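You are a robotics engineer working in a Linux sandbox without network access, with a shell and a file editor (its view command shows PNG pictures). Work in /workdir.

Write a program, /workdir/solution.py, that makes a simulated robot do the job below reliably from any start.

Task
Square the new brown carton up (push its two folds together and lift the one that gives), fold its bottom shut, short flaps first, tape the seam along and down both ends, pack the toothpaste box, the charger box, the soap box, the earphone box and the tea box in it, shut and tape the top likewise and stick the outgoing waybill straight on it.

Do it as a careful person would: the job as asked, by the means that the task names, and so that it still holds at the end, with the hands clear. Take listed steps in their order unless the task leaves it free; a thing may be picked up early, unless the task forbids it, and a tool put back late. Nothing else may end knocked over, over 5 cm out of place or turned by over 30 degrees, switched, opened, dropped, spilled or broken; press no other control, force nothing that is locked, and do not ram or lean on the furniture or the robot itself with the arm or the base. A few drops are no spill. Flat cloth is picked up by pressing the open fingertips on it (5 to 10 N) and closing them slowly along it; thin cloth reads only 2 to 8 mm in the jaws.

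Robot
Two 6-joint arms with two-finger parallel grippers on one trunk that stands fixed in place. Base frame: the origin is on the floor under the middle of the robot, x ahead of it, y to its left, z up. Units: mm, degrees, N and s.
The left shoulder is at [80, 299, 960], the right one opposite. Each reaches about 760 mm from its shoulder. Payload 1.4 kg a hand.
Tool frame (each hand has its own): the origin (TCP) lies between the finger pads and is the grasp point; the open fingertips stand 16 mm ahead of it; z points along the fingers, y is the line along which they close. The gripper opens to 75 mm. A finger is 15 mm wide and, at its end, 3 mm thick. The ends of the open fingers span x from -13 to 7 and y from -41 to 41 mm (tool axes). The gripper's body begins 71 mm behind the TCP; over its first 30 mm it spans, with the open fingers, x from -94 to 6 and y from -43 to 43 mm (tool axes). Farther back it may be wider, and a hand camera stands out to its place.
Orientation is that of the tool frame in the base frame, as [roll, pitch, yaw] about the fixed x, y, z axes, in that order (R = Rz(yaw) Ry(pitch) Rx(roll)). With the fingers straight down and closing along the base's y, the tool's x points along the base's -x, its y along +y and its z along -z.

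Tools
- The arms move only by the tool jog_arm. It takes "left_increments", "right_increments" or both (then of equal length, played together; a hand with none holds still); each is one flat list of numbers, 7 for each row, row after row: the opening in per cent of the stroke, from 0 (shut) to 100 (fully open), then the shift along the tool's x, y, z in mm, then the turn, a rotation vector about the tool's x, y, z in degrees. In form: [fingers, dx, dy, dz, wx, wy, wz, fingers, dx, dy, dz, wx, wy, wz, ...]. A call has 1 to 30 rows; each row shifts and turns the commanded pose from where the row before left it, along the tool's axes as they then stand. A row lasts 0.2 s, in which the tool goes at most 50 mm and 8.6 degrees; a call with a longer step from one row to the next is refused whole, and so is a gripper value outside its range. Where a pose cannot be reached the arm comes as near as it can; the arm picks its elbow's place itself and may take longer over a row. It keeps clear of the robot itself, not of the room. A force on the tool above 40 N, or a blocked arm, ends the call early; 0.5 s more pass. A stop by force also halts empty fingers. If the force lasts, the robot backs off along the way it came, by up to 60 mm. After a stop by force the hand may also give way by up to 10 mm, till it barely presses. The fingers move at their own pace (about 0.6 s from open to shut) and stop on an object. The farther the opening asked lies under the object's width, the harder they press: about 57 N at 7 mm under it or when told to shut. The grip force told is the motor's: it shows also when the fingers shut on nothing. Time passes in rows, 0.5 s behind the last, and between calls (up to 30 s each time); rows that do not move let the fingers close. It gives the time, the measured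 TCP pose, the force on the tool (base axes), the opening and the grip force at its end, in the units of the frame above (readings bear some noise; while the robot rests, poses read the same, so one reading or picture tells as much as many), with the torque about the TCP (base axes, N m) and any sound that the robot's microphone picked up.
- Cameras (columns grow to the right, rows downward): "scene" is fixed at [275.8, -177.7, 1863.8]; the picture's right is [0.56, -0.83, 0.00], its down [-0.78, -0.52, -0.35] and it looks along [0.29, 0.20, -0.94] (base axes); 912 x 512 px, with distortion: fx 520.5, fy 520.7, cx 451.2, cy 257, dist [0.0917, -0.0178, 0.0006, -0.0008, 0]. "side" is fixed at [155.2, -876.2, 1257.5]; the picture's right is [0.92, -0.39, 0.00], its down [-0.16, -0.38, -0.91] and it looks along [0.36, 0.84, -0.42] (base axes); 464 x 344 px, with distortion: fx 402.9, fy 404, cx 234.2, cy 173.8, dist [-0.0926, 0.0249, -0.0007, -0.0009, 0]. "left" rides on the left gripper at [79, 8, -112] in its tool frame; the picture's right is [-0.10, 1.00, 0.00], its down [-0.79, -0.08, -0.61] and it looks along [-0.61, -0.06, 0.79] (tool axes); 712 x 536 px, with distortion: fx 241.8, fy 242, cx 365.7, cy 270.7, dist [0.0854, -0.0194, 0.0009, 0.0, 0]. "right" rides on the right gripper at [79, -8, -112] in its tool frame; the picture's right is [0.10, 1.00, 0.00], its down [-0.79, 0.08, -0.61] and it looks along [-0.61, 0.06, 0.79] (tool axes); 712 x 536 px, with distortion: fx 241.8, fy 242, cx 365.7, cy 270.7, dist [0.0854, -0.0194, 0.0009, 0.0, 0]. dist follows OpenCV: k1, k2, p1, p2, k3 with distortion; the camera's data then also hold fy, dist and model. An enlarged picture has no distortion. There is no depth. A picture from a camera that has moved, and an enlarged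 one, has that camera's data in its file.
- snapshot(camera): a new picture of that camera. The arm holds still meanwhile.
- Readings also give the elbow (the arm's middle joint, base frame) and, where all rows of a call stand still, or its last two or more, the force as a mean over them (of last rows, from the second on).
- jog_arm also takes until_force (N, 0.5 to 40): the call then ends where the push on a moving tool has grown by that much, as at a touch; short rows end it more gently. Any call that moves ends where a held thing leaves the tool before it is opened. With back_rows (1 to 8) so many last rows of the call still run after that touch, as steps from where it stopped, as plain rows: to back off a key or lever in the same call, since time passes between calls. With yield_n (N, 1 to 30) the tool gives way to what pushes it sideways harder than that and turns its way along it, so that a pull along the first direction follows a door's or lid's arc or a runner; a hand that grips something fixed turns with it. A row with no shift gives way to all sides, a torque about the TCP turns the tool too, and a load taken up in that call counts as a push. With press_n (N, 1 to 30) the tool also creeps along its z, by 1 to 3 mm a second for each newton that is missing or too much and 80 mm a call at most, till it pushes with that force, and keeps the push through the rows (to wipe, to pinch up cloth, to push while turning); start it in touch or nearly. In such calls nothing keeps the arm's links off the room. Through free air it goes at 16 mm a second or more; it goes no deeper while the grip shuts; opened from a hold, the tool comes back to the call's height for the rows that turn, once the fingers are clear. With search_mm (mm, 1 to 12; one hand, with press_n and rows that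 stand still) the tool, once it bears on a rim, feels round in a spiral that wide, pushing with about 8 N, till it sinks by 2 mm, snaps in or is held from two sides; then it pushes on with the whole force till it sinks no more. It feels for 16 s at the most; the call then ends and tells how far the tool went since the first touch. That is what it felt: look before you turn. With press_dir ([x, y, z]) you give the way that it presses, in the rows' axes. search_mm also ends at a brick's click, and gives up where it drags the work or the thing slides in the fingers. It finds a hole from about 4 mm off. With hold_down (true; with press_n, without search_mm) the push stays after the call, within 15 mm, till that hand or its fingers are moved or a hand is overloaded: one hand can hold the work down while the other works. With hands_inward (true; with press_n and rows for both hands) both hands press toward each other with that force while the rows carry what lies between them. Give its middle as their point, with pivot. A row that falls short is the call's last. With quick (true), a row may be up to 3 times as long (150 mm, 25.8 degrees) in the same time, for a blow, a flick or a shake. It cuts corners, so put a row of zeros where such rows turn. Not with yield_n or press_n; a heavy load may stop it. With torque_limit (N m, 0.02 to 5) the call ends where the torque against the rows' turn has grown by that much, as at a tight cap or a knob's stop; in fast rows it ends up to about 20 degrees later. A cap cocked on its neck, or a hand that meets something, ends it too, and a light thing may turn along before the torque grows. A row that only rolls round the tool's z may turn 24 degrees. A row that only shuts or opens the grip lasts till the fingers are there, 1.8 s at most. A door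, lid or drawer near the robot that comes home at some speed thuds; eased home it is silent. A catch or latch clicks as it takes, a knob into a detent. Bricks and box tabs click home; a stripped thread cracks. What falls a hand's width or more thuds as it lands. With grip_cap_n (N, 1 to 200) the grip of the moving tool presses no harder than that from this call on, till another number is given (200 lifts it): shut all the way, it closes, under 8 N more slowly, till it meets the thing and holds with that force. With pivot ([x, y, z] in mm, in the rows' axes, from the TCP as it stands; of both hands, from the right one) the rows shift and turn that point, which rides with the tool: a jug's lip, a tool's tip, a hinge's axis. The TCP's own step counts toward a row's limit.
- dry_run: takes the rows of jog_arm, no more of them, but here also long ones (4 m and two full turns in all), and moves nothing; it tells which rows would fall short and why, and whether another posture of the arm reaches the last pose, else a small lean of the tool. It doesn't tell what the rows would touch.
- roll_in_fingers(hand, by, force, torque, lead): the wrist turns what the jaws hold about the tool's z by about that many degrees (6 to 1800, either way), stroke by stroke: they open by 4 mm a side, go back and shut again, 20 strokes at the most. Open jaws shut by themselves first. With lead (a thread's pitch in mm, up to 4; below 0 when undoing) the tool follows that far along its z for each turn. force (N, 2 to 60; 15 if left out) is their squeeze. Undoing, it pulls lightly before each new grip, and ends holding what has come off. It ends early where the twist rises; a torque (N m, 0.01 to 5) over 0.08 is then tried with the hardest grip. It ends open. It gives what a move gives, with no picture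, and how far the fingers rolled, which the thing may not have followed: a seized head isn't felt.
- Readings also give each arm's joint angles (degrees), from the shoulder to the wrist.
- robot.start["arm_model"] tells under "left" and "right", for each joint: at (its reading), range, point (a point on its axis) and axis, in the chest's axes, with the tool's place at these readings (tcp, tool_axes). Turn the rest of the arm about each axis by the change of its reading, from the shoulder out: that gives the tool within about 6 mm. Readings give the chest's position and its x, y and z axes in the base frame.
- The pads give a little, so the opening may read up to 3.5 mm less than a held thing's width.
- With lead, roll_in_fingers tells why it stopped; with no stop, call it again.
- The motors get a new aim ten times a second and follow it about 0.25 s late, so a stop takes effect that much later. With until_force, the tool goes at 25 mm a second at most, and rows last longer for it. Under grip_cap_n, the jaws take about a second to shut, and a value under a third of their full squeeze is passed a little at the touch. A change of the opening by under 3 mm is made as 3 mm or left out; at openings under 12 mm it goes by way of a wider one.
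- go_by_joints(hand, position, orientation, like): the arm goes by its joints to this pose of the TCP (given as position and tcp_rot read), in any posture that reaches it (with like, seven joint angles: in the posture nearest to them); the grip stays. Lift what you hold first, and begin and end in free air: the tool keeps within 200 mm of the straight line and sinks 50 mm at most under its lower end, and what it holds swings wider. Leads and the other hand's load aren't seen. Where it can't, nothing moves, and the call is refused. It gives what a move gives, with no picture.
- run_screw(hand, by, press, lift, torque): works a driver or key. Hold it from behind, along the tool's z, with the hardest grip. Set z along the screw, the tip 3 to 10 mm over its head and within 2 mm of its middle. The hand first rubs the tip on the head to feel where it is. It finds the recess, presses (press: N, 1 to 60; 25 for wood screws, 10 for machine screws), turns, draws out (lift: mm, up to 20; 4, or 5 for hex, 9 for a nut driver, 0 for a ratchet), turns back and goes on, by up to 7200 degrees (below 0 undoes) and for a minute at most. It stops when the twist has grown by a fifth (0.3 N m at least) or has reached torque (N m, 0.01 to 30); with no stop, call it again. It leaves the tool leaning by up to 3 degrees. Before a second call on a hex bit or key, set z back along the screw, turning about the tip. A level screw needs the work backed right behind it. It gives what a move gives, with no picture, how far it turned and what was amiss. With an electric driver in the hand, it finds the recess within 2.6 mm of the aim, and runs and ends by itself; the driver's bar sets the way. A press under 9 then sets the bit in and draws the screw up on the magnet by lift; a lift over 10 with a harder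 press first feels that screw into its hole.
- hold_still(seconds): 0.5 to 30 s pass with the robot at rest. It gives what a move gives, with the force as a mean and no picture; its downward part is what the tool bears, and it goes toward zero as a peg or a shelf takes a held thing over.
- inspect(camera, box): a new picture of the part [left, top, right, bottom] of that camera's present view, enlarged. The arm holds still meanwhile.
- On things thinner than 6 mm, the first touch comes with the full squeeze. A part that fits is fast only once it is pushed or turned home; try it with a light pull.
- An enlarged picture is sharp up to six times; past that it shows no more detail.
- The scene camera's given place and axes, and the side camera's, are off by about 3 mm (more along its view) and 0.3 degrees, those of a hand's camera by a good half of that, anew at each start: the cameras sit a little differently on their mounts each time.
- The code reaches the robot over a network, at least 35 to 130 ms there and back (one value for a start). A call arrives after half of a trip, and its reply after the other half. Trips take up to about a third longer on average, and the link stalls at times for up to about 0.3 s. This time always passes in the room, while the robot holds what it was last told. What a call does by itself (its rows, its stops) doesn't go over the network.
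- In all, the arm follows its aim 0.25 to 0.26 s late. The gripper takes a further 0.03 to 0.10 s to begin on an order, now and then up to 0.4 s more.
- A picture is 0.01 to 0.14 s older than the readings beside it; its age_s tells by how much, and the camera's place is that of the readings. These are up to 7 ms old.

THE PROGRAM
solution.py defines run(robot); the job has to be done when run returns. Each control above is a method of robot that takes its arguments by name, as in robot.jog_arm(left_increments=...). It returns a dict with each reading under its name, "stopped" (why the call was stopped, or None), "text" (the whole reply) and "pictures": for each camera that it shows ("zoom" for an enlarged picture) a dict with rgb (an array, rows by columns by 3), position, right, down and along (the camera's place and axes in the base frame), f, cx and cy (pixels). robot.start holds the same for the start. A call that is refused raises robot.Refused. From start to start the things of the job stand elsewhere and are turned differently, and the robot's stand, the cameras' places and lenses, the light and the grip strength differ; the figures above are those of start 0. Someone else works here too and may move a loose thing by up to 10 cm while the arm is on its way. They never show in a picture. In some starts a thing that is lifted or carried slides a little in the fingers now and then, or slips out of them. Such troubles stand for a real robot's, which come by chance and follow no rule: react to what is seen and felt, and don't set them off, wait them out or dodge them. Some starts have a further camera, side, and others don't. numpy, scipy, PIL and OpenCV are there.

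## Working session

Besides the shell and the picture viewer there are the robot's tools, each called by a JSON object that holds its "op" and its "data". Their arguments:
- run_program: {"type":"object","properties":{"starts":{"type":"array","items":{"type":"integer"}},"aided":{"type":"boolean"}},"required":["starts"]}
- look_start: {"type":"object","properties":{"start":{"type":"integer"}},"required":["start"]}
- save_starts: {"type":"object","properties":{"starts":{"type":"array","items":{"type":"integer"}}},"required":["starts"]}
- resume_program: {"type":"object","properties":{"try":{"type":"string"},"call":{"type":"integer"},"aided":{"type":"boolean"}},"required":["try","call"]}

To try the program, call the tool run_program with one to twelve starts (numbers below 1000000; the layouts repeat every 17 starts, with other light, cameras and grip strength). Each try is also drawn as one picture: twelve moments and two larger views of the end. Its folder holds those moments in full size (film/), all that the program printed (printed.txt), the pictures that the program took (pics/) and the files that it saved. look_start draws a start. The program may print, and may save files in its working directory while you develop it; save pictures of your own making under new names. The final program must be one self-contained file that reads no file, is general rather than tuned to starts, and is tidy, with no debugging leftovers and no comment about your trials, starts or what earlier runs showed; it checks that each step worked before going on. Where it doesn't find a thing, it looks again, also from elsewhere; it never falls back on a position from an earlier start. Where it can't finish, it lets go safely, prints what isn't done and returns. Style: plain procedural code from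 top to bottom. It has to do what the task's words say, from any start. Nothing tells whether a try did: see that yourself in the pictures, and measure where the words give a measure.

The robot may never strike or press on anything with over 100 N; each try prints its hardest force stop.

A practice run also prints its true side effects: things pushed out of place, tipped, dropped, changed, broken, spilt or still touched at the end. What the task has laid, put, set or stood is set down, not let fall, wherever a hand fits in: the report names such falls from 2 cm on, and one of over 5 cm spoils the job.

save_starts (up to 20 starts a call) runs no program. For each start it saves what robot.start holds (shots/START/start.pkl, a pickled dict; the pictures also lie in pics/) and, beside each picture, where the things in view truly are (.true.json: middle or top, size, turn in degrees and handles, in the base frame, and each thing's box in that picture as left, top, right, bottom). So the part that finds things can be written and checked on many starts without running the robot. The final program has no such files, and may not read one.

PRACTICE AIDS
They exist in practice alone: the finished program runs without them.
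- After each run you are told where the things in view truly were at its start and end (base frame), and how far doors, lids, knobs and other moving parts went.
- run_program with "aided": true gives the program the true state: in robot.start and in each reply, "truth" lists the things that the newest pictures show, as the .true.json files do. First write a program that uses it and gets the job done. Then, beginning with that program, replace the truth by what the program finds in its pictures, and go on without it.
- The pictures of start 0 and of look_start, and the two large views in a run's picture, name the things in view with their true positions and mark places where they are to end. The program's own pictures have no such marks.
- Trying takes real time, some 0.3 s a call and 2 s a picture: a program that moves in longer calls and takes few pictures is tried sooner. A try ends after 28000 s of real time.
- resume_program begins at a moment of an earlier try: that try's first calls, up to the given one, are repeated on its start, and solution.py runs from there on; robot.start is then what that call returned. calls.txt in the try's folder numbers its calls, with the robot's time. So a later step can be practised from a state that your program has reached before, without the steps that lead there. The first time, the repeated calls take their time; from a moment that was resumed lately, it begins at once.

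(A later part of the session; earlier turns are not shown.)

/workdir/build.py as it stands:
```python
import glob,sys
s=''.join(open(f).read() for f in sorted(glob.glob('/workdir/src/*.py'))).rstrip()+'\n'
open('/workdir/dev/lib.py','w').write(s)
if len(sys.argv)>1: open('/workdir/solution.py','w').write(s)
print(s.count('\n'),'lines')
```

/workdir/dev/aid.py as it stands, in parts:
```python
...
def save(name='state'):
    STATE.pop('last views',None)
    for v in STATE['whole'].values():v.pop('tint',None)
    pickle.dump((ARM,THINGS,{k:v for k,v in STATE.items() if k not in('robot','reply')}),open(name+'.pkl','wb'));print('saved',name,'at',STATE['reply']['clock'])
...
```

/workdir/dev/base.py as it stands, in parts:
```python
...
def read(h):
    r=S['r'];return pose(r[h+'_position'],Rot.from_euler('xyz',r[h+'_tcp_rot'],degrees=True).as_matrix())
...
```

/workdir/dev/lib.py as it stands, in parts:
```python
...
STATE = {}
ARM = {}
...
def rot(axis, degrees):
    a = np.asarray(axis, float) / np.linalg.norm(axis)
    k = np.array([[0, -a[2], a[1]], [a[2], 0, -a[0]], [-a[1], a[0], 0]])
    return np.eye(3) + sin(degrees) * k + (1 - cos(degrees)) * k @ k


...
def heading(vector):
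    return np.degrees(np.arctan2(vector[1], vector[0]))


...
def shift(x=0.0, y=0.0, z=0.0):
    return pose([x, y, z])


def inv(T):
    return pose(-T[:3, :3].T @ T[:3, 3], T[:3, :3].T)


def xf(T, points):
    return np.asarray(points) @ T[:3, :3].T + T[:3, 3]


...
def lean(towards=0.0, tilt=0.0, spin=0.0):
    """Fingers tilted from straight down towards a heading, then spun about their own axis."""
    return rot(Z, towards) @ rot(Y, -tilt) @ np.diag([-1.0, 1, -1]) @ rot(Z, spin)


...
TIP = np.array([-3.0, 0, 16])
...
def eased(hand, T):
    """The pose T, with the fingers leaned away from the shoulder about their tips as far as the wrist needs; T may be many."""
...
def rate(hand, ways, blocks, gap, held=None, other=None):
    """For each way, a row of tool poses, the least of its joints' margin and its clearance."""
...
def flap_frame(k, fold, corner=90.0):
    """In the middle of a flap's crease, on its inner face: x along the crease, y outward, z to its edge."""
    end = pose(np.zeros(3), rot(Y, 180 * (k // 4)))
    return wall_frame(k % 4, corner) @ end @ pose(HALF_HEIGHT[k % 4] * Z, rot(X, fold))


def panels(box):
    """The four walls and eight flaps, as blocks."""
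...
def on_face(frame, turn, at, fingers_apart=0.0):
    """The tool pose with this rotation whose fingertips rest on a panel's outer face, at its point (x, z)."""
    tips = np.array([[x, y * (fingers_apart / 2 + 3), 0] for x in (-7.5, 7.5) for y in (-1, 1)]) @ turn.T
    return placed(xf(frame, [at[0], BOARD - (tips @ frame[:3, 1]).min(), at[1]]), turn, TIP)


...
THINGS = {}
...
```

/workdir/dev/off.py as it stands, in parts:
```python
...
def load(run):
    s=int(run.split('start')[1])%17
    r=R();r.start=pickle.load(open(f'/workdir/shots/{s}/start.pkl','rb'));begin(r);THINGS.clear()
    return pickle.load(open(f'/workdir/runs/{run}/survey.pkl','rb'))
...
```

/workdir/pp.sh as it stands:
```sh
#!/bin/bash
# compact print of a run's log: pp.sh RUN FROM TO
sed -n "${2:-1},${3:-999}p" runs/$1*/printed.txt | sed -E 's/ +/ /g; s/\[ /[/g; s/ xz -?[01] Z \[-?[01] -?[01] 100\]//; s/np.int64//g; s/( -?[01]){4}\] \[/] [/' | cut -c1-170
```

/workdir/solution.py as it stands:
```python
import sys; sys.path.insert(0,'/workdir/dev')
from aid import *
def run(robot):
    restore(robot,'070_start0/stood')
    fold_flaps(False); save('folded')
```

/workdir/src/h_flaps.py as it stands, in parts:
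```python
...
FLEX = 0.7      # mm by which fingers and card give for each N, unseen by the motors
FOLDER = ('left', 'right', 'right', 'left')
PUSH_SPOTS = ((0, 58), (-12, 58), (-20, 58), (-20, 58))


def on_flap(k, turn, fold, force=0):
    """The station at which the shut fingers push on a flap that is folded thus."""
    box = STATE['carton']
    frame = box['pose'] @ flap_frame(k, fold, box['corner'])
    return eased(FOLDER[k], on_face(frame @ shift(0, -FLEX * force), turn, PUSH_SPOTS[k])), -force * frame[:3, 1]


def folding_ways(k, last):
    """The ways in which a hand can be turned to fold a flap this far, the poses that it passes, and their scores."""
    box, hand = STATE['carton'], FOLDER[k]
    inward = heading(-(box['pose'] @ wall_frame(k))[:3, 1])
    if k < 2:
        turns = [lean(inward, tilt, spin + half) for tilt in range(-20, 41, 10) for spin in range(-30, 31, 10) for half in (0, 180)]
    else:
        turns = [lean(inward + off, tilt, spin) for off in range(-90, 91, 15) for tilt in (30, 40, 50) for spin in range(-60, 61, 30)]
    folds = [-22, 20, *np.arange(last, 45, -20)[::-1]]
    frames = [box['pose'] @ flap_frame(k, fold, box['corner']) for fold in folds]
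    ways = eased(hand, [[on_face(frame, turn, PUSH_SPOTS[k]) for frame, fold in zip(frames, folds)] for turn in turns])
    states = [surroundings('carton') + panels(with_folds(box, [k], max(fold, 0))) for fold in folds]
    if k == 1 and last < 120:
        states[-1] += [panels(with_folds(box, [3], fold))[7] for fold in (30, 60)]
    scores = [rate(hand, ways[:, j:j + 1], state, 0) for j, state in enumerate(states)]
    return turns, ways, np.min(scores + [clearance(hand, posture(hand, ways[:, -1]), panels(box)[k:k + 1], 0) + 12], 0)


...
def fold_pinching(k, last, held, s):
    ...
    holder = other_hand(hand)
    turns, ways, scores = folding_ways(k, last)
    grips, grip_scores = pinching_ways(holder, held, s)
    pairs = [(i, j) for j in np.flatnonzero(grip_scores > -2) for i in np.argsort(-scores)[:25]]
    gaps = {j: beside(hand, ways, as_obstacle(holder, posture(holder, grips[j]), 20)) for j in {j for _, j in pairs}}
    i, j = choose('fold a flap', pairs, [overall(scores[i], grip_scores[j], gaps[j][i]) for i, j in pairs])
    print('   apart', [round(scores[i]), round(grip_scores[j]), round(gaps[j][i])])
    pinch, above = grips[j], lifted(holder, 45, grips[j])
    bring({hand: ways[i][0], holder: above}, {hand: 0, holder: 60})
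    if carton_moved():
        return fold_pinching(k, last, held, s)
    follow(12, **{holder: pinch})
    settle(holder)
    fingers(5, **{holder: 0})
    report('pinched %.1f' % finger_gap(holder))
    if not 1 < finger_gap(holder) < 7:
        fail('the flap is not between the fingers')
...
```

View /workdir/runs/080_start0/film.png

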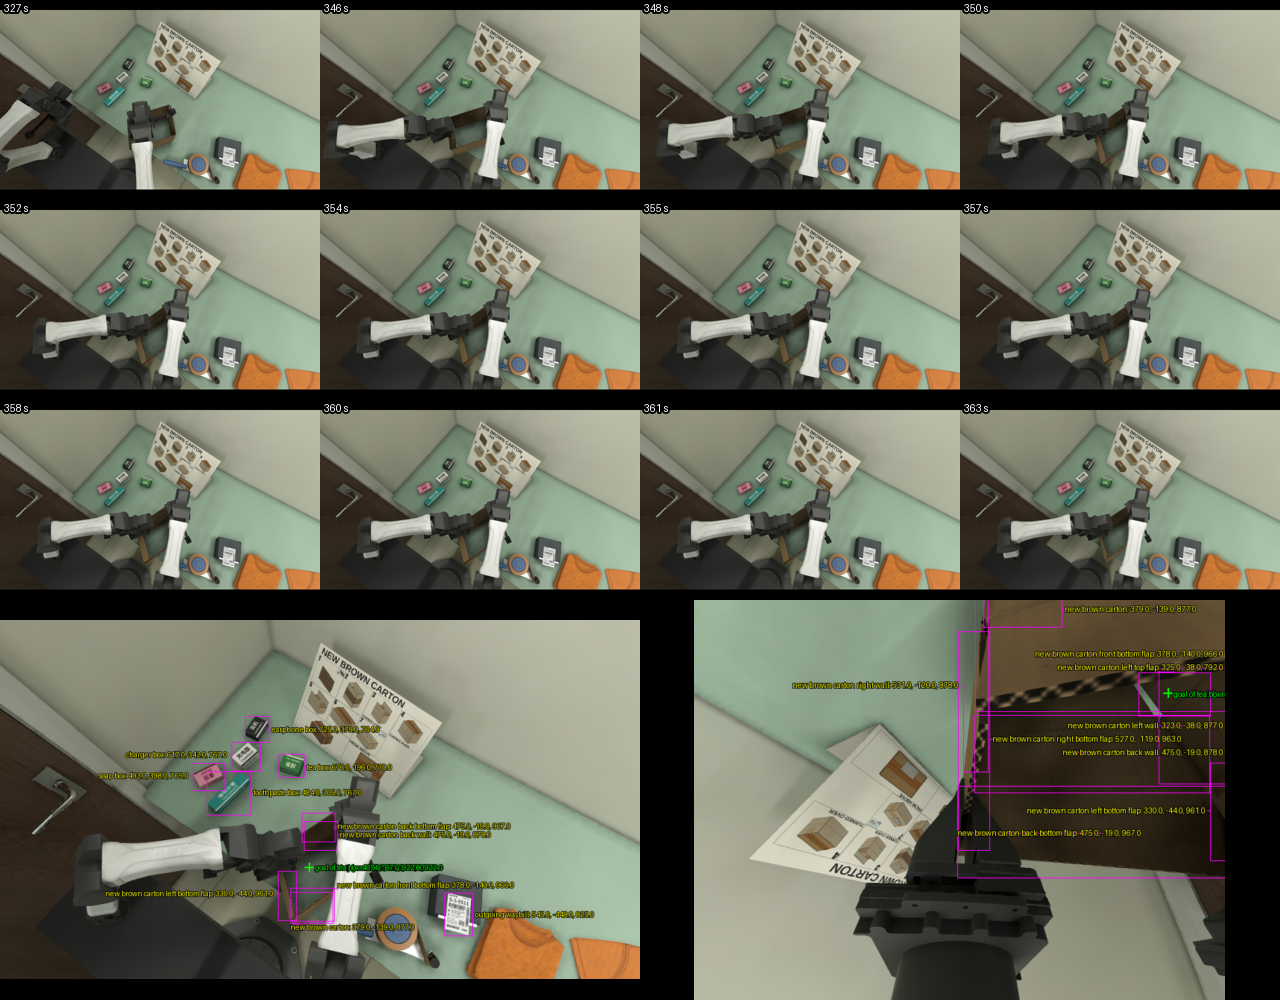

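```bash
cd /workdir
python3 - <<'E'
import re
p='src/h_flaps.py';s=open(p).read()
s=s.replace('''PUSH_SPOTS = ((0, 58), (-12, 58), (-20, 58), (-20, 58))

''','''PUSH_SPOTS = ((0, 58), (-12, 58), (-20, 58), (-20, 58))
SPREAD = (52, 0, 0, 0)


def touching(k, turn, fold, force=0):
    """The pose in which the fingertips rest on a flap that is folded thus; on the first one they roll along with it."""
    box = STATE['carton']
    frame = box['pose'] @ flap_frame(k, fold, box['corner'])
    turn = rot(frame[:3, 0], np.clip(fold / 2 - 32, -32, 0) * -(k == 0)) @ turn
    return on_face(frame @ shift(0, -FLEX * force), turn, PUSH_SPOTS[k], SPREAD[k]), -force * frame[:3, 1]

''')
s=s.replace('''    """The station at which the shut fingers push on a flap that is folded thus."""
    box = STATE['carton']
    frame = box['pose'] @ flap_frame(k, fold, box['corner'])
    return eased(FOLDER[k], on_face(frame @ shift(0, -FLEX * force), turn, PUSH_SPOTS[k])), -force * frame[:3, 1]
''','''    """The station at which the fingers push on a flap that is folded thus."""
    T, push = touching(k, turn, fold, force)
    return eased(FOLDER[k], T), push
''')
s=s.replace('''    frames = [box['pose'] @ flap_frame(k, fold, box['corner']) for fold in folds]
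    ways = eased(hand, [[on_face(frame, turn, PUSH_SPOTS[k]) for frame, fold in zip(frames, folds)] for turn in turns])
''','''    ways = eased(hand, [[touching(k, turn, fold)[0] for fold in folds] for turn in turns])
''')
s=s.replace("scores = [rate(hand, ways[:, j:j + 1], state, 0) for","scores = [rate(hand, ways[:, j:j + 1], state, SPREAD[k]) for")
s=s.replace("panels(box)[k:k + 1], 0) + 12]","panels(box)[k:k + 1], SPREAD[k]) + 12]")
s=s.replace("{hand: 0, holder: 60})","{hand: SPREAD[k] / 0.75, holder: 60})")
open(p,'w').write(s)
E
python3 build.py && cat > t19.py <<'E'
import sys; sys.path.insert(0,'/workdir/dev')
from aid import *
import pickle
a,t,s=pickle.load(open('/workdir/runs/070_start0/stood.pkl','rb'));ARM.update(a);THINGS.update(t);STATE.update(s)
C=STATE['carton']['pose']
for f in (0,30,64,144):
    T,F=touching(0,lean(heading(-C[:3,0]),20,0),f); print(f,(C[:3,:3].T@T[:3,2]).round(2),xf(inv(C)@T,TIP))
turns,ways,sc=folding_ways(0,144);print(np.round(sc.reshape(7,7,2)[:,:,0]),np.round(sc.reshape(7,7,2)[:,:,1]))
E
python3 -W ignore t19.py
```

```text
1678 lines
0 [ 0.2 -0.1 -1. ] [124.6  -2.4 105. ]
30 [-0.1 -0.1 -1. ] [ 93.6   2.7 104.4]
64 [-0.3  0.  -0.9] [61.3  8.  78.1]
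144 [-0.3  0.  -0.9] [64.8  7.4  8.6]
[[-62. -61. -61. -61. -61. -61. -61.]
 [-30. -33. -35. -42. -41. -42. -35.]
 [ -7.  -8.  -9. -11. -12. -11. -11.]
 [  1.  11.  12.  11.   6.  -5. -12.]
 [  1.  11.  18.  18.   8.  -5. -11.]
 [  1.  10.  11.  11.   8.  -5. -11.]
 [  1.   1.   2.   3.   1.  -5. -13.]] [[-43. -50. -66. -83. -89. -72. -56.]
 [-32. -48. -65. -81. -89. -73. -57.]
 [-31. -47. -64. -80. -90. -74. -57.]
 [-30. -46. -63. -79. -90. -74. -57.]
 [-29. -45. -62. -79. -91. -74. -57.]
 [-29. -45. -62. -79. -91. -74. -57.]
 [-30. -46. -63. -79. -91. -74. -57.]]
```

```bash
cd /workdir && sed -i 's/np.clip(fold \/ 2 - 32, -32, 0) \* -(k == 0))/np.clip(fold \/ 2 - 32, -32, 0) * (k == 0))/' src/h_flaps.py && python3 build.py && python3 -W ignore t19.py
```

```text
1678 lines
0 [-0.8  0.1 -0.6] [121.9  -2.  105. ]
30 [-0.6  0.  -0.8] [ 89.6   3.4 102. ]
64 [-0.3  0.  -0.9] [61.3  8.  78.1]
144 [-0.3  0.  -0.9] [64.8  7.4  8.6]
[[ -5.   0.  -0.  -0.  -0.  -1. -10.]
 [ -3.   7.  20.  21.  10.  -3.  -9.]
 [ -0.  10.  20.  19.   8.  -5. -11.]
 [  1.  11.  19.  18.   6.  -5. -12.]
 [  1.  11.  18.  18.   8.  -5. -11.]
 [  1.  10.  11.  11.   8.  -5. -11.]
 [  1.   1.   2.   3.   1.  -5. -13.]] [[-34. -50. -67. -85. -87. -71. -55.]
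 [-32. -48. -65. -82. -88. -72. -56.]
 [-31. -47. -63. -80. -90. -73. -57.]
 [-30. -46. -62. -79. -90. -74. -57.]
 [-29. -45. -62. -79. -91. -74. -57.]
 [-29. -45. -62. -79. -91. -74. -57.]
 [-32. -48. -64. -80. -90. -74. -57.]]
```

{"op": "resume_program", "data": {"try": "070_start0", "call": 212, "aided": true}}

```text
start 0: the program crashed; ended at 364 s after 57 calls; force stops 0; side effects: send carton back bottom is still touched; send carton right bottom is still touched; send carton left bottom is still touched; picture: runs/081_start0/film.png
truly, at the start (base frame, mm): new brown carton middle [505.0, 99.0, 752.0], turned -68.0 degrees; toothpaste box middle [484.0, 305.0, 767.0], turned -7.0 degrees; new brown carton inside top [463.0, 82.0, 828.0], turned -68.0 degrees; charger box middle [617.0, 342.0, 767.0], turned -9.0 degrees; soap box middle [493.0, 398.0, 765.0], turned 154.0 degrees; earphone box middle [725.0, 379.0, 764.0], turned 6.0 degrees; tea box middle [676.0, 196.0, 770.0], turned 105.0 degrees; outgoing waybill middle [545.0, -448.0, 825.0], turned -69.0 degrees; new brown carton front bottom flap middle [422.0, 66.0, 752.0], turned to 0.0 degrees (shut 90.0, open 0.0); new brown carton left bottom flap middle [413.0, 100.0, 758.0], turned to 0.0 degrees (shut 90.0, open 0.0); new brown carton back bottom flap middle [478.0, -74.0, 761.0], turned to 0.0 degrees (shut 90.0, open 0.0); new brown carton left wall middle [492.0, 131.0, 758.0], turned to 2.0 degrees (shut 90.0, open 0.0); new brown carton right bottom flap middle [495.0, -105.0, 754.0], turned to -0.0 degrees (shut 90.0, open 0.0); door lever middle [189.0, 572.0, 1021.0], turned to -0.0 degrees (shut 0.0, open 40.0); new brown carton left top flap middle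 [571.0, 163.0, 758.0], turned to 0.0 degrees (shut 90.0, open 0.0); new brown carton back wall middle [560.0, -41.0, 761.0], turned to 178.0 degrees (shut 90.0, open 0.0)
truly, at the end (base frame, mm): new brown carton middle [365.0, -164.0, 876.0], turned -5.0 degrees; toothpaste box middle [484.0, 305.0, 767.0], turned -7.0 degrees; new brown carton inside top [372.0, -88.0, 921.0], turned -5.0 degrees; charger box middle [617.0, 342.0, 767.0], turned -9.0 degrees; soap box middle [493.0, 398.0, 765.0], turned 154.0 degrees; earphone box middle [725.0, 379.0, 764.0], turned 6.0 degrees; tea box middle [676.0, 196.0, 770.0], turned 105.0 degrees; outgoing waybill middle [545.0, -448.0, 825.0], turned -69.0 degrees; new brown carton right bottom flap middle [523.0, -115.0, 961.0], turned to 4.5 degrees (shut 90.0, open 0.0); new brown carton back bottom flap middle [463.0, -46.0, 965.0], turned to -1.9 degrees (shut 90.0, open 0.0); new brown carton left bottom flap middle [303.0, -95.0, 961.0], turned to 0.2 degrees (shut 90.0, open 0.0); new brown carton right wall middle [525.0, -117.0, 876.0], turned to 54.3 degrees (shut 90.0, open 0.0); new brown carton back wall middle [463.0, -47.0, 876.0], turned to 125.7 degrees (shut 90.0, open 0.0); new brown carton left wall middle [303.0, -95.0, 876.0], turned to 54.3 degrees (shut 90.0, open 0.0); new brown carton front bottom flap middle [365.0, -164.0, 965.0], turned to -0.1 degrees (shut 90.0, open 0.0); new brown carton right top flap middle [525.0, -117.0, 791.0], turned to 0.2 degrees (shut 90.0, open 0.0)
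truly, parts that move: new brown carton front bottom flap turns from 90 (shut) to 0 (open) degrees: 0 at the start, -0.1 to 0.3 on the way, -0.1 at the end; new brown carton left bottom flap turns from 90 (shut) to 0 (open) degrees: 0 at the start, 0 to 6.7 on the way, 0.2 at the end; new brown carton back bottom flap turns from 90 (shut) to 0 (open) degrees: 0 at the start, -1.9 to 1.4 on the way, -1.9 at the end; new brown carton left wall turns from 90 (shut) to 0 (open) degrees: 2 at the start, 2 to 81 on the way, 54.3 at the end; new brown carton right bottom flap turns from 90 (shut) to 0 (open) degrees: -0 at the start, -1.4 to 4.5 on the way, 4.5 at the end; door lever turns from 0 (shut) to 40 (open) degrees: -0 at the start, -0 to -0 on the way, -0 at the end; new brown carton left top flap turns from 90 (shut) to 0 (open) degrees: 0 at the start, 0 to 1.2 on the way, 1.2 at the end; new brown carton back wall turns from 90 (shut) to 0 (open) degrees: 178 at the start, 99 to 178 on the way, 125.7 at the end
32 th 57.4 [393 -89 877] az 175 xz 1 Z [  1   0 100] fl [ 2 -1  0  1  1  0  1  0] [-6 -9  4] [-6  8  9] give 19 33
flap 0 45 th 56.1 [403 -95 876] az 175 xz 0 Z [  0   0 100] fl [1 1 0 0 1 0 1 0] [-6 -5  9] [3 2 9] give 31 32
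flap 0 45 th 56.0 [403 -95 876] az 175 xz 0 Z [  0   0 100] fl [1 1 0 0 1 0 1 0] [-6 -5  8] [3 1 9] give 39 33
flap 0 45 th 56.0 [403 -95 876] az 175 xz 0 Z [  0   0 100] fl [1 1 0 0 1 0 1 0] [-6 -5  8] [ 3  1 10] give 47 36
flap 0 45 th 56.2 [407 -98 876] az 174 xz 0 Z [  0   0 100] fl [ 1  2  0 -1  1  0  1  0] [-2 -3 -1] [ 6 -3 10] give 47 39
flap 0 58 th 55.9 [ 412 -103  876] az 174 xz 0 Z [  0   0 100] fl [ 0  3  0 -2  1  0  1  0] [-8  3  6] [11 -7  9] give 56 40
flap 0 58 th 55.7 [ 413 -103  876] az 174 xz 0 Z [  0   0 100] fl [ 0  3  0 -2  1  0  1  0] [-7  2  5] [10 -6  9] give 62 45
flap 0 58 th 54.9 [ 414 -105  876] az 175 xz 0 Z [  0   0 100] fl [ 0  4  0 -2  1  0  1  0] [-6 -1  5] [10 -6  9] give 68 52
flap 0 58 th 54.9 [ 414 -105  876] az 175 xz 0 Z [  0   0 100] fl [ 0  4  0 -2  1  0  1  0] [-6 -2  5] [11 -6 10] give 72 59
flap 0 58 th 54.9 [ 414 -105  876] az 175 xz 0 Z [  0   0 100] fl [ 0  4  0 -2  1  0  1  0] [-6 -2  4] [11 -5 10] give 75 65
flap 0 58 th 54.9 [ 414 -105  876] az 175 xz 0 Z [  0   0 100] fl [ 0  4  0 -2  1  0  1  0] [-6 -2  1] [10 -5  9] give 76 68
flap 0 58 th 54.8 [ 414 -105  876] az 175 xz 0 Z [  0   0 100] fl [ 0  4  0 -2  1  0  1  0] [-6 -2  0] [10 -4 10] give 76 71
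cut short: ['right hand out of reach, approached as far as the arm can: row 1 (row 1: the arm would meet the other arm; short by 4.0 mm and 1.0 degrees)']
Traceback (most recent call last):
  File "solution.py", line 5, in run
    fold_flaps(False); save('folded')
    ~~~~~~~~~~^^^^^^^
  File "/workdir/dev/lib.py", line 1426, in fold_flaps
    fold_pinching(0, 144, 1, 0)
    ~~~~~~~~~~~~~^^^^^^^^^^^^^^
  File "/workdir/dev/lib.py", line 1384, in fold_pinching
    push_flap(k, turns[i], last, lambda push: (pinch, -push - 3 * Z))
    ~~~~~~~~~^^^^^^^^^^^^^^^^^^^^^^^^^^^^^^^^^^^^^^^^^^^^^^^^^^^^^^^^
  File "/workdir/dev/lib.py", line 1357, in push_flap
    fail('a flap does not fold')
    ~~~~^^^^^^^^^^^^^^^^^^^^^^^^
  File "/workdir/dev/lib.py", line 104, in fail
    raise RuntimeError(why)
RuntimeError: a flap does not fold
```

```bash
cd /workdir && ./pp.sh 081 1 9; ls runs/081_start0/film | head -20; head -30 runs/081_start0/calls.txt | cut -c1-150 | tail -5; sed -n 212,245p runs/081_start0/calls.txt | cut -c1-100
```

```text
fold a flap 20 ((62), (27))
 apart [18, 25, 17]
pinched 2.6 th 81.0 [418 -36 877] az 142 fl [0 0 0 1] [1 -1 -2] [-2 0 11] give 6 4
flap 0 6 th 69.4 [394 -67 877] az 163 fl [6 0 0 1] [6 -7 5] [-8 7 9] give 6 27
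flap 0 19 th 60.7 [390 -83 877] az 172 fl [3 -1 0 1] [2 -6 0] [-8 9 10] give 11 32
flap 0 32 th 57.4 [393 -89 877] az 175 fl [2 -1 0 1] [-6 -9 4] [-6 8 9] give 19 33
flap 0 45 th 56.1 [403 -95 876] az 175 fl [1 1 0 0] [-6 -5 9] [3 2 9] give 31 32
flap 0 45 th 56.0 [403 -95 876] az 175 fl [1 1 0 0] [-6 -5 8] [3 1 9] give 39 33
flap 0 45 th 56.0 [403 -95 876] az 175 fl [1 1 0 0] [-6 -5 8] [3 1 10] give 47 36
00_327s.png
01_346s.png
02_349s.png
03_352s.png
04_353s.png
05_355s.png
06_356s.png
07_358s.png
08_359s.png
09_361s.png
10_362s.png
11_364s.png
26 39.1 s jog_arm
27 42.9 s jog_arm
28 44.1 s hold_still
29 44.2 s snapshot
30 47.6 s jog_arm
212 331.8 s jog_arm
213 335.0 s jog_arm
214 337.8 s jog_arm
215 338.8 s jog_arm
216 339.6 s jog_arm
217 340.4 s jog_arm
218 340.5 s inspect
219 342.0 s jog_arm
220 342.8 s jog_arm
221 343.5 s jog_arm
222 344.3 s jog_arm
223 346.3 s jog_arm
224 346.4 s snapshot
225 346.5 s snapshot
226 348.0 s jog_arm
227 349.0 s jog_arm
228 349.1 s snapshot
229 349.2 s snapshot
230 350.2 s jog_arm
231 350.3 s snapshot
232 350.4 s snapshot
233 351.4 s jog_arm
234 351.5 s snapshot
235 351.6 s snapshot
236 352.6 s jog_arm
237 352.7 s snapshot
238 352.8 s snapshot
239 353.8 s jog_arm
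240 353.8 s snapshot
241 353.9 s snapshot
242 354.7 s jog_arm
243 354.8 s snapshot
244 354.9 s snapshot
245 355.8 s jog_arm
```

```bash
cd /workdir && python3 - <<'E'
from PIL import Image
ims=[Image.open(f'runs/081_start0/film/{n}.png') for n in ('01_346s','02_349s','03_352s','05_355s')]
print(ims[0].size)
W,H=ims[0].size
o=Image.new('RGB',(1200,1000))
for i,m in enumerate(ims):
    o.paste(m.crop((int(W*.33),int(H*.42),int(W*.65),int(H*.42+W*.32*5/6))).resize((600,500),Image.LANCZOS),(i%2*600,i//2*500))
o.save('view/m.png')
E
```

```text
(640, 400)
```

View /workdir/view/m.png

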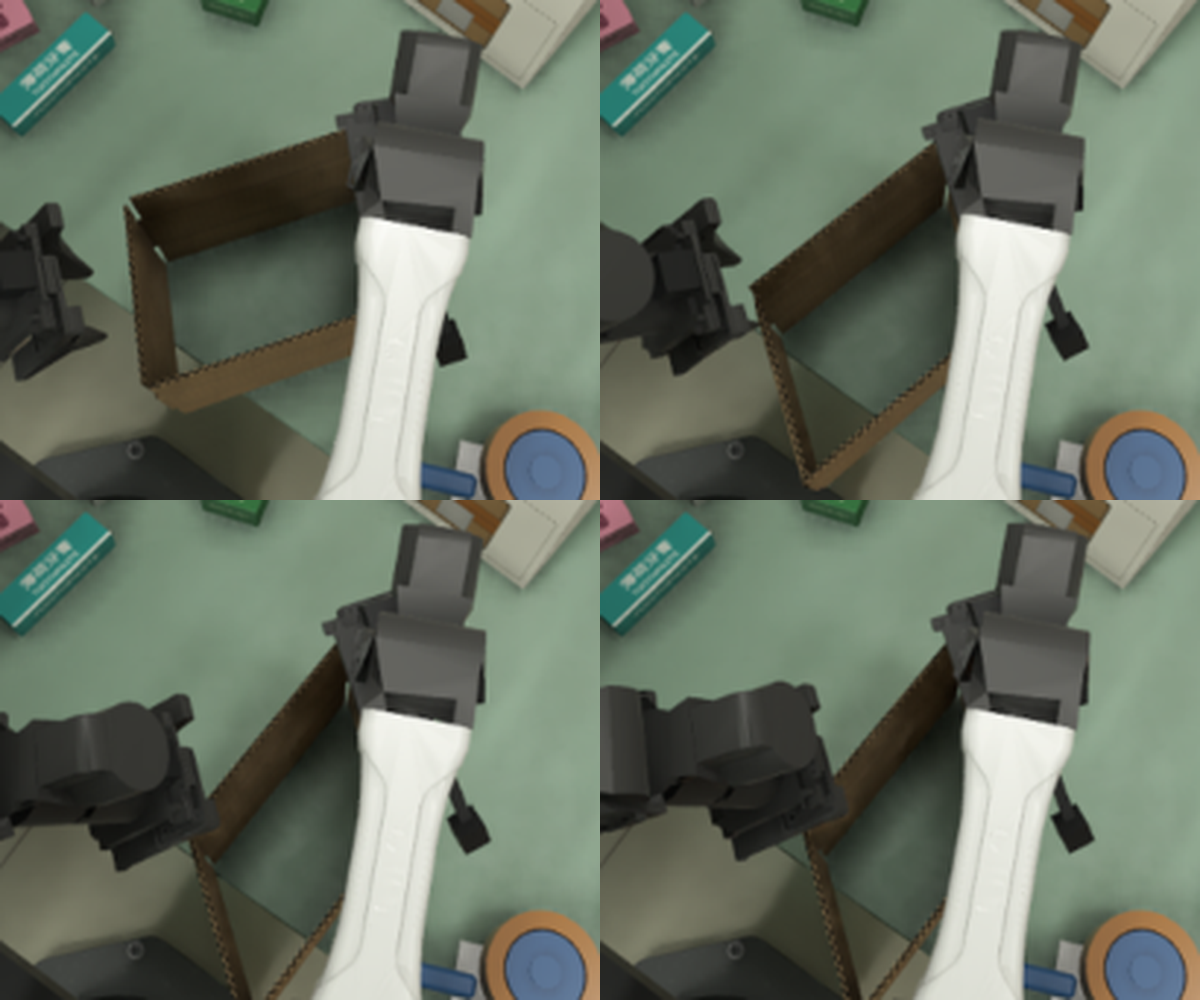

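```bash
cd /workdir
cat src/e_find.py; cat src/d_see.py
```

```text
# ---------------------------------------------------------------- finding the things

def flat_carton(x, y, seam):
    return set_down(carton(np.eye(4), 2.0), (x, y), rot(Z, seam) @ rot(X, -90))


def carton_outline(view, box, leeway):
    """The outline of the brown patches that lie where the carton is expected."""
    expected = np.zeros(view['rgb'].shape[:2], 'u1')
    for middle, turn, half in panels(box):
        pixels = project(view, middle + (CUBE * (half + leeway)) @ turn.T)
        if (pixels[:, 0] > -1e4).all():
            cv2.fillConvexPoly(expected, cv2.convexHull(pixels.astype('i4')), 1)
    return outline(view, tint(view)[0] - tint(view)[1] > 0.28, is_brown(view) & (expected > 0))


def spot_flat_carton(view):
    """Where the large brown sheet lies, and the heading of its length."""
    points = grid(shift(z=TABLE + 8), np.arange(100, 800, 4), np.arange(-450, 450, 4))
    brown = grow(grow(grow(sample(view, is_brown(view), points) > 0.5, 2), -14), 12)
    for patch in patches(brown, 2500)[:1]:
        (x, y), (a, b), angle = cv2.minAreaRect(points[patch][:, :2].astype('f4'))
        spot = [x, y, (angle + 45) % 90 + 45]
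        seen = [carton_outline(view, flat_carton(*spot), 50)]
        spot, gaps = fit(lambda p: ray_gaps(seen, panels(flat_carton(*p))), spot, [50, 50, 10], (25, 8, 3))
        if (np.abs(gaps) < 4).sum() > 70:
            return spot
    return None


def seam_heading(box):
    return heading(box['pose'][:3, 0])


def fit_carton(views, flaps, corner, leeway):
    """The carton that best explains its outline in these views, and the share of the outline that it explains."""
    box = STATE['carton']
    tilt = rot(Z, -seam_heading(box)) @ box['pose'][:3, :3]
    seen = [carton_outline(view, box, leeway + 30) for view in views]

    def model(values):
        return set_down(with_folds({**box, 'corner': values[3]}, flaps, values[4:]), values[:2], rot(Z, values[2]) @ tilt)

    best = 0, box
    for offset in ((0, 0), (1, 0), (0, 1), (-1, 0), (0, -1)):
        if best[0] < 0.88 and sum(len(lines) for _, lines in seen) > 40:
            guess = np.r_[box['pose'][:2, 3] + leeway * np.array(offset), seam_heading(box), box['corner'], box['flaps'][list(flaps)]]
            values, gaps = fit(lambda p: ray_gaps(seen, panels(model(p))), guess,
                               np.r_[leeway, leeway, leeway / 3, corner, [15] * len(flaps)], (20, 7, 2.5))
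            best = max(best, (np.mean(np.abs(gaps) < 3), model(values)), key=lambda found: found[0])
    return best


def find_carton(flaps=(), corner=1.0, leeway=30):
    """Corrects the carton's place, its corner angle and these flaps; while they do not fit its outline, looks from elsewhere too."""
    middle = STATE['carton']['pose'][:3, 3]
    for attempt, hands in enumerate(((), (), ('left',), HANDS)):
        views = []
        for hand in hands:
            views += look_from(hand, middle, (380, 420, 460), surroundings() + [block(middle, 0, [420, 420, 260])], attempt)
            park(hand)
        share, box = fit_carton(views + [look('scene', middle, 280 + 30 * attempt)], flaps, corner, leeway + 35 * attempt)
        print('  found', box['pose'][:2, 3].round(), round(seam_heading(box), 1), round(box['corner'], 1), box['flaps'].round(), round(share, 2))
        if share > 0.8 - 0.07 * attempt:
            STATE['carton'] = box
            return
    fail('the carton is not to be seen as it should stand')


def carton_moved():
    """Tells whether the carton's outline has left its known place; if so, finds it again with the arms away."""
    box = STATE['carton']
    seen = carton_outline(look('scene', box['pose'][:3, 3], 280), box, 110)
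    if len(seen[1]) < 25 or np.mean(np.abs(ray_gaps([seen], panels(box))) < 6) > 0.6:
        return False
    for hand in HANDS:
        follow(**{hand: shift(z=40) @ ARM[hand]['aim']})
        park(hand)
    find_carton(leeway=110)
    return True


def unhidden(view, points):
    """How much a view counts at each point: nothing where an arm is in the way, little where it looks askew."""
    T = view_pose(view)
    rays = unit(points - T[:3, 3])
    clear = np.ones(view['rgb'].shape[:2], 'u1')
    for middles, radii in view['arms']:
        sizes = (radii + 10) * view['lens'][0, 0] / np.linalg.norm(middles - T[:3, 3], axis=1)
        for pixel, size in zip(project(view, middles).astype(int).tolist(), sizes):
            cv2.circle(clear, pixel, int(size), 0, -1)
    weight = sample(view, clear, points) * rays[..., 2] ** 4
    if view['camera'] in HANDS:
        x, y, z = np.moveaxis(rays @ (T @ inv(view['place']))[:3, :3], -1, 0)
        between = (np.abs(y) < (view['gap'] / 2 - 6) / 160 * np.hypot(x, z)) & (x > -1.3 * z)
        weight *= (x > -0.55 * z) | (np.abs(y) > (view['gap'] / 2 + 24) / 72 * np.abs(x)) | between
    else:
        weight *= points[..., 0] > 190
    return weight


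def likeness(views, points, colour):
    """How much the views agree that this colour is seen at each point."""
    total, weights = 0, 0.05
    for view in views:
        weight = unhidden(view, points)
        seen = cv2.GaussianBlur(sample(view, tint(view).transpose(1, 2, 0), points), (0, 0), 1.2)
        spread = np.array([0.07, 0.06, 0.45]) + 0.3 * np.abs(colour)
        total, weights = total + weight * np.exp(-(((seen - colour) / spread) ** 2).sum(2) / 2), weights + weight
    return total / weights


def covers(part, points, margin=0):
    x, y = np.moveaxis(np.abs(points[..., :2] - part['at']), -1, 0)
    length, width = np.array(part['size'][:2]) / 2 + margin
    return np.hypot(x, y) < length if part.get('round') else (x < length) & (y < width)


def search(name, views, middle, reach, yaws=range(-90, 90, 10)):
    """Where a thing's colours are seen best with bare table round them, and how well."""
    parts, span = SHAPES[name], 4 * (max(abs(part['at'][0]) + part['size'][0] // 2 for part in SHAPES[name]) // 4 + 7)
    xs, ys = (np.arange(m - r - span, m + r + span, 4.0) for m, r in zip(middle, reach))
    maps = [likeness(views, grid(shift(z=TABLE + part['size'][2]), xs, ys), part['colour']) for part in parts]
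    maps.append(likeness(views, grid(shift(z=TABLE + 15), xs, ys), np.zeros(3)))
    best, inner = (-1, None), int(span // 4)
    for yaw in yaws:
        local = grid(pose(np.zeros(3), rot(Z, -yaw)), *[np.arange(-span, span + 1, 4)] * 2)
        masks = [covers(part, local, -4) & ~np.any([covers(top, local) for top in parts[k + 1:]] + [local[..., 2] > 0], 0)
                 for k, part in enumerate(parts)]
        masks.append(np.any([covers(part, local, 24) for part in parts], 0) & ~np.any([covers(part, local, 8) for part in parts], 0))
        means = [cv2.filter2D(image, -1, mask / mask.sum())[inner:-inner, inner:-inner] for image, mask in zip(maps, masks)]
        score = np.prod(np.maximum(means, 0), 0) ** (1 / len(means))
        i, j = np.unravel_index(np.argmax(score), score.shape)
        if score[i, j] > best[0]:
            best = score[i, j], pose([xs[i + inner], ys[j + inner], TABLE], rot(Z, yaw))
    return best


def rim(part):
    """Points along the edge of a part's top, and the directions that lead outward there."""
    length, width, height = part['size']
    if part.get('round'):
        outward = np.array([rot(Z, angle) @ X for angle in range(0, 360, 10)])
        points = outward * length / 2
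    else:
        sides = [(s * X, Y, length, width) for s in (-1, 1)] + [(s * Y, X, width, length) for s in (-1, 1)]
        outward = np.repeat([side[0] for side in sides], 12, 0)
        points = np.array([out * far / 2 + t * along * wide for out, along, far, wide in sides for t in np.linspace(-0.44, 0.44, 12)])
    return points + [*part['at'], height], outward


def sharpen(parts, T, views):
    """Shifts and turns a pose until the edges of the parts' tops lie on the edges in the pictures."""
    points, outward = map(np.concatenate, zip(*map(rim, parts)))
    weights = [unhidden(view, xf(T, points)[None]) for view in views]
    for step, turn in ((2.5, 3), (1.2, 1.5), (0.5, 0.6)):
        tries = [T @ pose([step * x, step * y, 0], rot(Z, turn * w)) for x in range(-3, 4) for y in range(-3, 4) for w in range(-3, 4)]
        sides = [np.array([xf(M, points + s * (0.7 + 0.7 * step) * outward) for M in tries]) for s in (-1, 1)]
        score = 0
        for view, weight in zip(views, weights):
            if weight.mean() > 0.3 * max(map(np.mean, weights)):
                inside, outside = (sample(view, tint(view).transpose(1, 2, 0), side) for side in sides)
                score = score + (np.tanh(np.linalg.norm((inside - outside) * [3, 3, 1], axis=2)) * weight).sum(1)
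        T = tries[int(np.argmax(score))]
    return T


def unknown_things(near):
    """What the arms keep clear of while they do not know what stands on the table."""
    return ROOM + [ANYTHING, block([near + 500, 0, TABLE], 0, [500, 3000, 560]),
                   block([500, 650, 1000], 0, [1500, 300, 1000]), block([100, 500, 1021], 0, [300, 110, 50])]


def calibrate(views, spot):
    """Finds the errors of the arms and of the scene camera with which all views agree on the flat carton."""
    def gaps(values):
        STATE['scene error'], ARM['left']['errors'], ARM['right']['errors'] = np.split(values[3:], [6, 18])
        return ray_gaps(seen, panels(flat_carton(*values[:3])))

    start = np.r_[spot, np.zeros(30)]
    leeway = np.r_[30, 30, 5, [3] * 3, [0.3] * 3, ([1.0] * 6 + [2.5] * 3 + [2, 2, 3]) * 2]
    seen = [carton_outline(view, flat_carton(*spot), 45) for view in views]
    values, left = fit(gaps, start, leeway, (25, 8, 3, 1.5))
    if np.median(np.abs(left)) > 3:
        fail('the cameras do not agree on where the carton lies')
    for hand in HANDS:
        ARM[hand]['aim'] = tool_pose(hand, ARM[hand]['q'])
    return values[:3]


def find_room(views):
    """Finds the table's front edge, the wall with the door on the left, and the card that stands behind the carton."""
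    xs, ys = np.arange(100, 1100, 4), np.arange(-500, 700, 4)
    points = grid(shift(z=TABLE), xs, ys)
    bare = likeness(views, points, np.zeros(3)) > 0.3
    front = xs[np.argmax(bare.sum(1) > 40)]
    left = ys[::-1][np.argmax(bare[(xs > front) & (xs < front + 600)].sum(0)[::-1] > 25)]
    STATE.update(front=front, left=left)
    STATE['walls'] = [block([500, left + 150, 1000], 0, [1500, 300, 1000]), block([front - 130, left, 1021], 0, [260, 120, 50])]
    x, y = STATE['carton']['pose'][:2, 3]
    solid = grow(grow(~bare & (points[..., 0] > x + 200) & (np.abs(points[..., 1] - y) < 420), -12), 12)
    foot = np.c_[xs[np.argmax(solid, 0)], ys][solid.any(0)]
    near, slope = np.median(foot[np.abs(foot[:, 1] - y) < 100, 0]), 0
    (near, slope), gaps = fit(lambda p: foot[:, 0] - p[0] - p[1] * (foot[:, 1] - y), [near, slope], [100, 0.3], (20, 6))
    foot = foot[np.abs(gaps) < 15]
    card = pose(np.r_[(foot[0] + foot[-1]) / 2, TABLE], rot(Z, -np.degrees(np.arctan(slope))) @ rot(Y, 30))
    STATE['walls'].append((xf(card, [50, 0, 170]), card[:3, :3], np.array([50, np.linalg.norm(foot[-1] - foot[0]) / 2 + 10, 170])))


def tour(hand, middle, blocks):
    """Pictures of the flat carton from postures that differ as much as they can."""
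    poses, q = viewpoints(hand, middle, (280, 330, 400), blocks)
    chosen = [int(np.argmax(margin(q)))]
    for _ in range(6):
        chosen.append(int(np.argmax(np.linalg.norm((q[:, None] - q[chosen]) * [2, 1.5, 1.5, 1, 1, 0.6], axis=2).min(1))))
    views = []
    for k in sorted(chosen, key=lambda k: q[k, 5]):
        travel(hand, poses[k], blocks)
        views.append(look(hand))
    return views


def look_from(hand, target, distances, blocks, choice=0):
    """A picture of the target from as straight above as the arm easily gets, or from a lesser choice of place."""
    poses, q = viewpoints(hand, target, distances, blocks)
    if len(poses) == 0:
        return []
    steep = -(poses[:, :3, :3] @ SIGHT)[:, 2]
    order = np.argsort(np.abs(q - ARM[hand]['q']).max(1) / 300 - steep - np.minimum(margin(q), 25) / 200)
    travel(hand, poses[order[7 * choice % len(order)]], blocks)
    return [look(hand)]


def look_round(views):
    """Adds pictures from the hands of those parts of the table that the arms hid from the scene camera."""
    x = STATE['carton']['pose'][0, 3]
    points = grid(shift(z=TABLE + 35), np.arange(STATE['front'] - 20, x + 260, 10), np.arange(-540, STATE['left'] - 30, 10))
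    tried = np.zeros(points.shape[:2], bool)
    for _ in range(7):
        unseen = (np.max([unhidden(view, points) for view in views], 0) < 0.5) & ~tried
        depth = cv2.distanceTransform(np.pad(unseen, 1).astype('u1'), cv2.DIST_L2, 3)[1:-1, 1:-1]
        if depth.max() < 2.9:
            break
        target = points.reshape(-1, 3)[np.argmax(depth)]
        tried |= np.linalg.norm(points - target, axis=2) < 50
        views += look_from(HANDS[int(target[1] < 0)], target, (340, 290), ROOM + STATE['walls'] + [ANYTHING])


def survey():
    """Calibrates arms and cameras on the flat carton, and finds everything on the table."""
    for hand in HANDS:
        travel(hand, PARKED[hand], unknown_things(330), 100)
    for _ in range(3):
        whole = look('scene')
        spot = spot_flat_carton(whole)
        if spot is not None:
            break
    else:
        fail('the flat carton is not to be seen')
    blocks, middle = unknown_things(spot[0]), np.r_[spot[:2], TABLE]
    close, wide = [look('scene', middle, 240)], [whole]
    for hand in HANDS:
        close += tour(hand, middle, blocks)
        travel(hand, PARKED[hand], blocks)
    STATE['carton'] = flat_carton(*calibrate(close, spot))
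    find_room(wide + close)
    look_round(wide)
    find_room(wide + close)
    for name in SHAPES:
        score, T = search(name, wide, (500, 0), (340, 660))
        print(name, round(score, 2))
        if score > 0.25:
            THINGS[name] = sharpen(SHAPES[name], T, wide)
    for hand in HANDS:
        park(hand)
    STATE['views'] = close, wide


# ---------------------------------------------------------------- pictures

CAMERA_AT = np.array([79.0, 0, -112])
TABLE_GREEN = np.array([-0.19, -0.17])
SIGHT = unit(np.array([-0.26, 0, 1]))


def take_view(camera, picture):
    place = pose(picture['position'], np.array([picture['right'], picture['down'], picture['along']]).T)
    lens = np.array([[picture['f'], 0, picture['cx']], [0, picture.get('fy', picture['f']), picture['cy']], [0, 0, 1]])
    view = dict(camera=camera, rgb=picture['rgb'], lens=lens, dist=np.array(picture.get('dist', np.zeros(5)), float), place=place,
                arms=[as_obstacle(hand, joints(hand), finger_gap(hand), ARM[hand]['held']) for hand in HANDS if hand != camera])
    if camera in HANDS:
        view.update(q=joints(camera), gap=finger_gap(camera), place=inv(reading(camera)) @ place)
    return view


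def look(camera, point=None, radius=200):
    """A new picture; enlarged about a point, if one is given."""
    robot, whole = STATE['robot'], STATE['whole'].get(camera)
    if camera in HANDS:
        wait(0.6)
    if point is not None and whole is not None:
        whole = {**whole, 'q': joints(camera)} if camera in HANDS else whole
        size = np.array(whole['rgb'].shape[1::-1])
        half = radius * whole['lens'][0, 0] / np.linalg.norm(view_pose(whole)[:3, 3] - point) * size / size[1]
        middle = np.clip(project(whole, point)[0], half, size - half)
        if (half < size / 2).all():
            box = np.r_[middle - half, middle + half].astype(int).tolist()
            return take_view(camera, note(robot.inspect(camera=camera, box=box))['pictures']['zoom'])
    STATE['whole'][camera] = take_view(camera, note(robot.snapshot(camera=camera))['pictures'][camera])
    return STATE['whole'][camera]


def view_pose(view):
    if view['camera'] in HANDS:
        return tool_pose(view['camera'], view['q']) @ pose(ARM[view['camera']]['errors'][9:]) @ view['place']
    error = STATE['scene error']
    return pose(view['place'][:3, 3] + error[:3], from_vector(error[3:]) @ view['place'][:3, :3])


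def project(view, points):
    """The pixels at which points are seen; far outside the picture for those that lie beside or behind the camera."""
    x, y, z = xf(inv(view_pose(view)), np.reshape(points, (-1, 3))).T
    ahead = z > 0.5 * np.hypot(x, y)
    x, y = x / np.where(ahead, z, 1e9), y / np.where(ahead, z, 1e9)
    r, (k1, k2, p1, p2, _) = x * x + y * y, view['dist']
    grow = 1 + k1 * r + k2 * r * r
    flat = np.c_[x * grow + 2 * p1 * x * y + p2 * (r + 2 * x * x), y * grow + 2 * p2 * x * y + p1 * (r + 2 * y * y), np.ones(len(x))]
    return np.where(ahead[:, None], flat @ view['lens'][:2].T, -1e4)


def sight_lines(view, pixels):
    """The directions, in the camera's axes, in which these pixels look."""
    if len(pixels) == 0:
        return np.zeros((0, 3))
    flat = cv2.undistortPoints(np.array(pixels, float).reshape(-1, 1, 2), view['lens'], view['dist'])[:, 0]
    return unit(np.c_[flat, np.ones(len(flat))])


def on_plane(view, pixels, height):
    T = view_pose(view)
    rays = sight_lines(view, pixels) @ T[:3, :3].T
    return T[:3, 3] + rays * (height - T[2, 3]) / np.minimum(rays[:, 2:], -1e-3)


def sample(view, image, points, outside=0):
    """What an image that goes with this view shows at points in space, laid out in rows and columns."""
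    pixels = project(view, points).reshape(points.shape[:2] + (2,)).astype('f4')
    return cv2.remap(image.astype('f4'), pixels, None, cv2.INTER_LINEAR, borderValue=(outside,) * 3)


def grid(frame, xs, ys):
    return xf(frame, np.stack(np.meshgrid(xs, ys, [0.0], indexing='ij'), -1)[:, :, 0])


def tint(view):
    """For each pixel, how much redder, bluer and brighter it is than the table, as logarithms."""
    if 'tint' not in view:
        red, green, blue = np.log(cv2.GaussianBlur(view['rgb'].astype('f4'), (0, 0), 0.8) + 4).transpose(2, 0, 1)
        colour = np.dstack([red - green, blue - green, green])
        if view['camera'] not in STATE['table colour']:
            seen = sample(view, colour, grid(shift(z=TABLE), np.arange(330, 620, 6), np.arange(-500, 500, 6))).reshape(-1, 3)
            seen = seen[(seen[:, 2] > 3.9) & (np.abs(seen[:, :2] - TABLE_GREEN).max(1) < 0.14)]
            alike = (np.abs(seen[::8, None, :2] - seen[:, :2]).max(2) < 0.025)
            STATE['table colour'][view['camera']] = np.median(seen[alike[np.argmax(alike.sum(1))]], 0)
        view['tint'] = (colour - STATE['table colour'][view['camera']]).transpose(2, 0, 1)
    return view['tint']


def is_table(view, within=0.11):
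    red, blue, light = tint(view)
    return (np.hypot(red, blue) < within) & (light > -1.1)


def is_brown(view):
    red, blue, light = tint(view)
    return (red > 0.18) & (blue < -0.08) & (np.abs(red - blue - 0.58) < 0.25) & (light > -1.6)


def grow(mask, by):
    """Widens a mask by so many pixels, or narrows it."""
    disc = cv2.getStructuringElement(cv2.MORPH_ELLIPSE, (2 * abs(by) + 1,) * 2)
    return (cv2.dilate if by > 0 else cv2.erode)(mask.astype('u1'), disc) > 0


def patches(mask, least):
    """The connected parts of a mask that have at least so many pixels, the largest first."""
    _, labels, stats, _ = cv2.connectedComponentsWithStats(mask.astype('u1'), connectivity=4)
    return [labels == k for k in 1 + np.argsort(-stats[1:, 4]) if stats[k, 4] >= least]


def outline(view, inside, thing, most=160):
    """Sight lines along the border of `inside`, where it runs between the thing and the bare table."""
    border = grow(inside, 1) & ~grow(inside, -1) & grow(grow(is_table(view), -1), 4) & grow(thing, 3)
    pixels = np.argwhere(border)[:, ::-1]
    return view, sight_lines(view, np.random.default_rng(0).permutation(pixels)[:most])


def ray_gaps(outlines, blocks):
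    """By how much each sight line misses the blocks; below zero, how deep it runs through them."""
    places = [view_pose(view) for view, _ in outlines]
    origins = np.concatenate([np.tile(T[:3, 3], (len(lines), 1)) for T, (_, lines) in zip(places, outlines)])
    rays = np.concatenate([lines @ T[:3, :3].T for T, (_, lines) in zip(places, outlines)])
    middles, turns, halves = map(np.array, zip(*blocks))
    along, one, two = rays @ turns, [1, 2, 0], [2, 0, 1]
    reach = halves[:, None, one] * np.abs(along[..., two]) + halves[:, None, two] * np.abs(along[..., one])
    gaps = np.abs(np.cross((origins - middles[:, None]) @ turns, along)) - reach
    return (gaps / np.sqrt(np.maximum(1 - along ** 2, 1e-6))).max(2).min(0)


def fit(gaps, guess, leeway, scales=(12, 4, 1.5)):
    """The values near the guess that make the gaps small, outliers aside, and the gaps that remain."""
    guess, leeway = np.array(guess, float), np.array(leeway, float)

    def errors(change, scale):
        miss = gaps(guess + change * leeway) / scale
        return np.r_[np.sign(miss) * np.sqrt(np.log1p(miss ** 2)) / 3, change]

    change = np.zeros(len(guess))
    for scale in scales:
        change = least_squares(errors, change, args=(scale,), ftol=1e-3, xtol=1e-3, max_nfev=15).x
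    return guess + change * leeway, gaps(guess + change * leeway)


def viewpoints(hand, target, distances, blocks):
    """Hand poses, and their postures, that show the target from these distances."""
    turns = [lean(towards, tilt, towards - yaw) for towards in range(-180, 180, 30) for tilt in range(0, 61, 15)
             for yaw in range(-90, 91, 30) if tilt or not towards]
    poses = np.array([placed(target - distance * turn @ SIGHT, turn, CAMERA_AT) for turn in turns for distance in distances])
    poses = poses[(margin(posture(hand, poses)) > 10) & (poses[:, 0] @ np.r_[CAMERA_AT, 1] > min(target[0] - 90, 230))]
    if len(poses):
        poses = poses[clearance(hand, posture(hand, poses), blocks, 75, ARM[hand]['held'], other_arm(hand)) > 30]
    return poses, posture(hand, poses)
```

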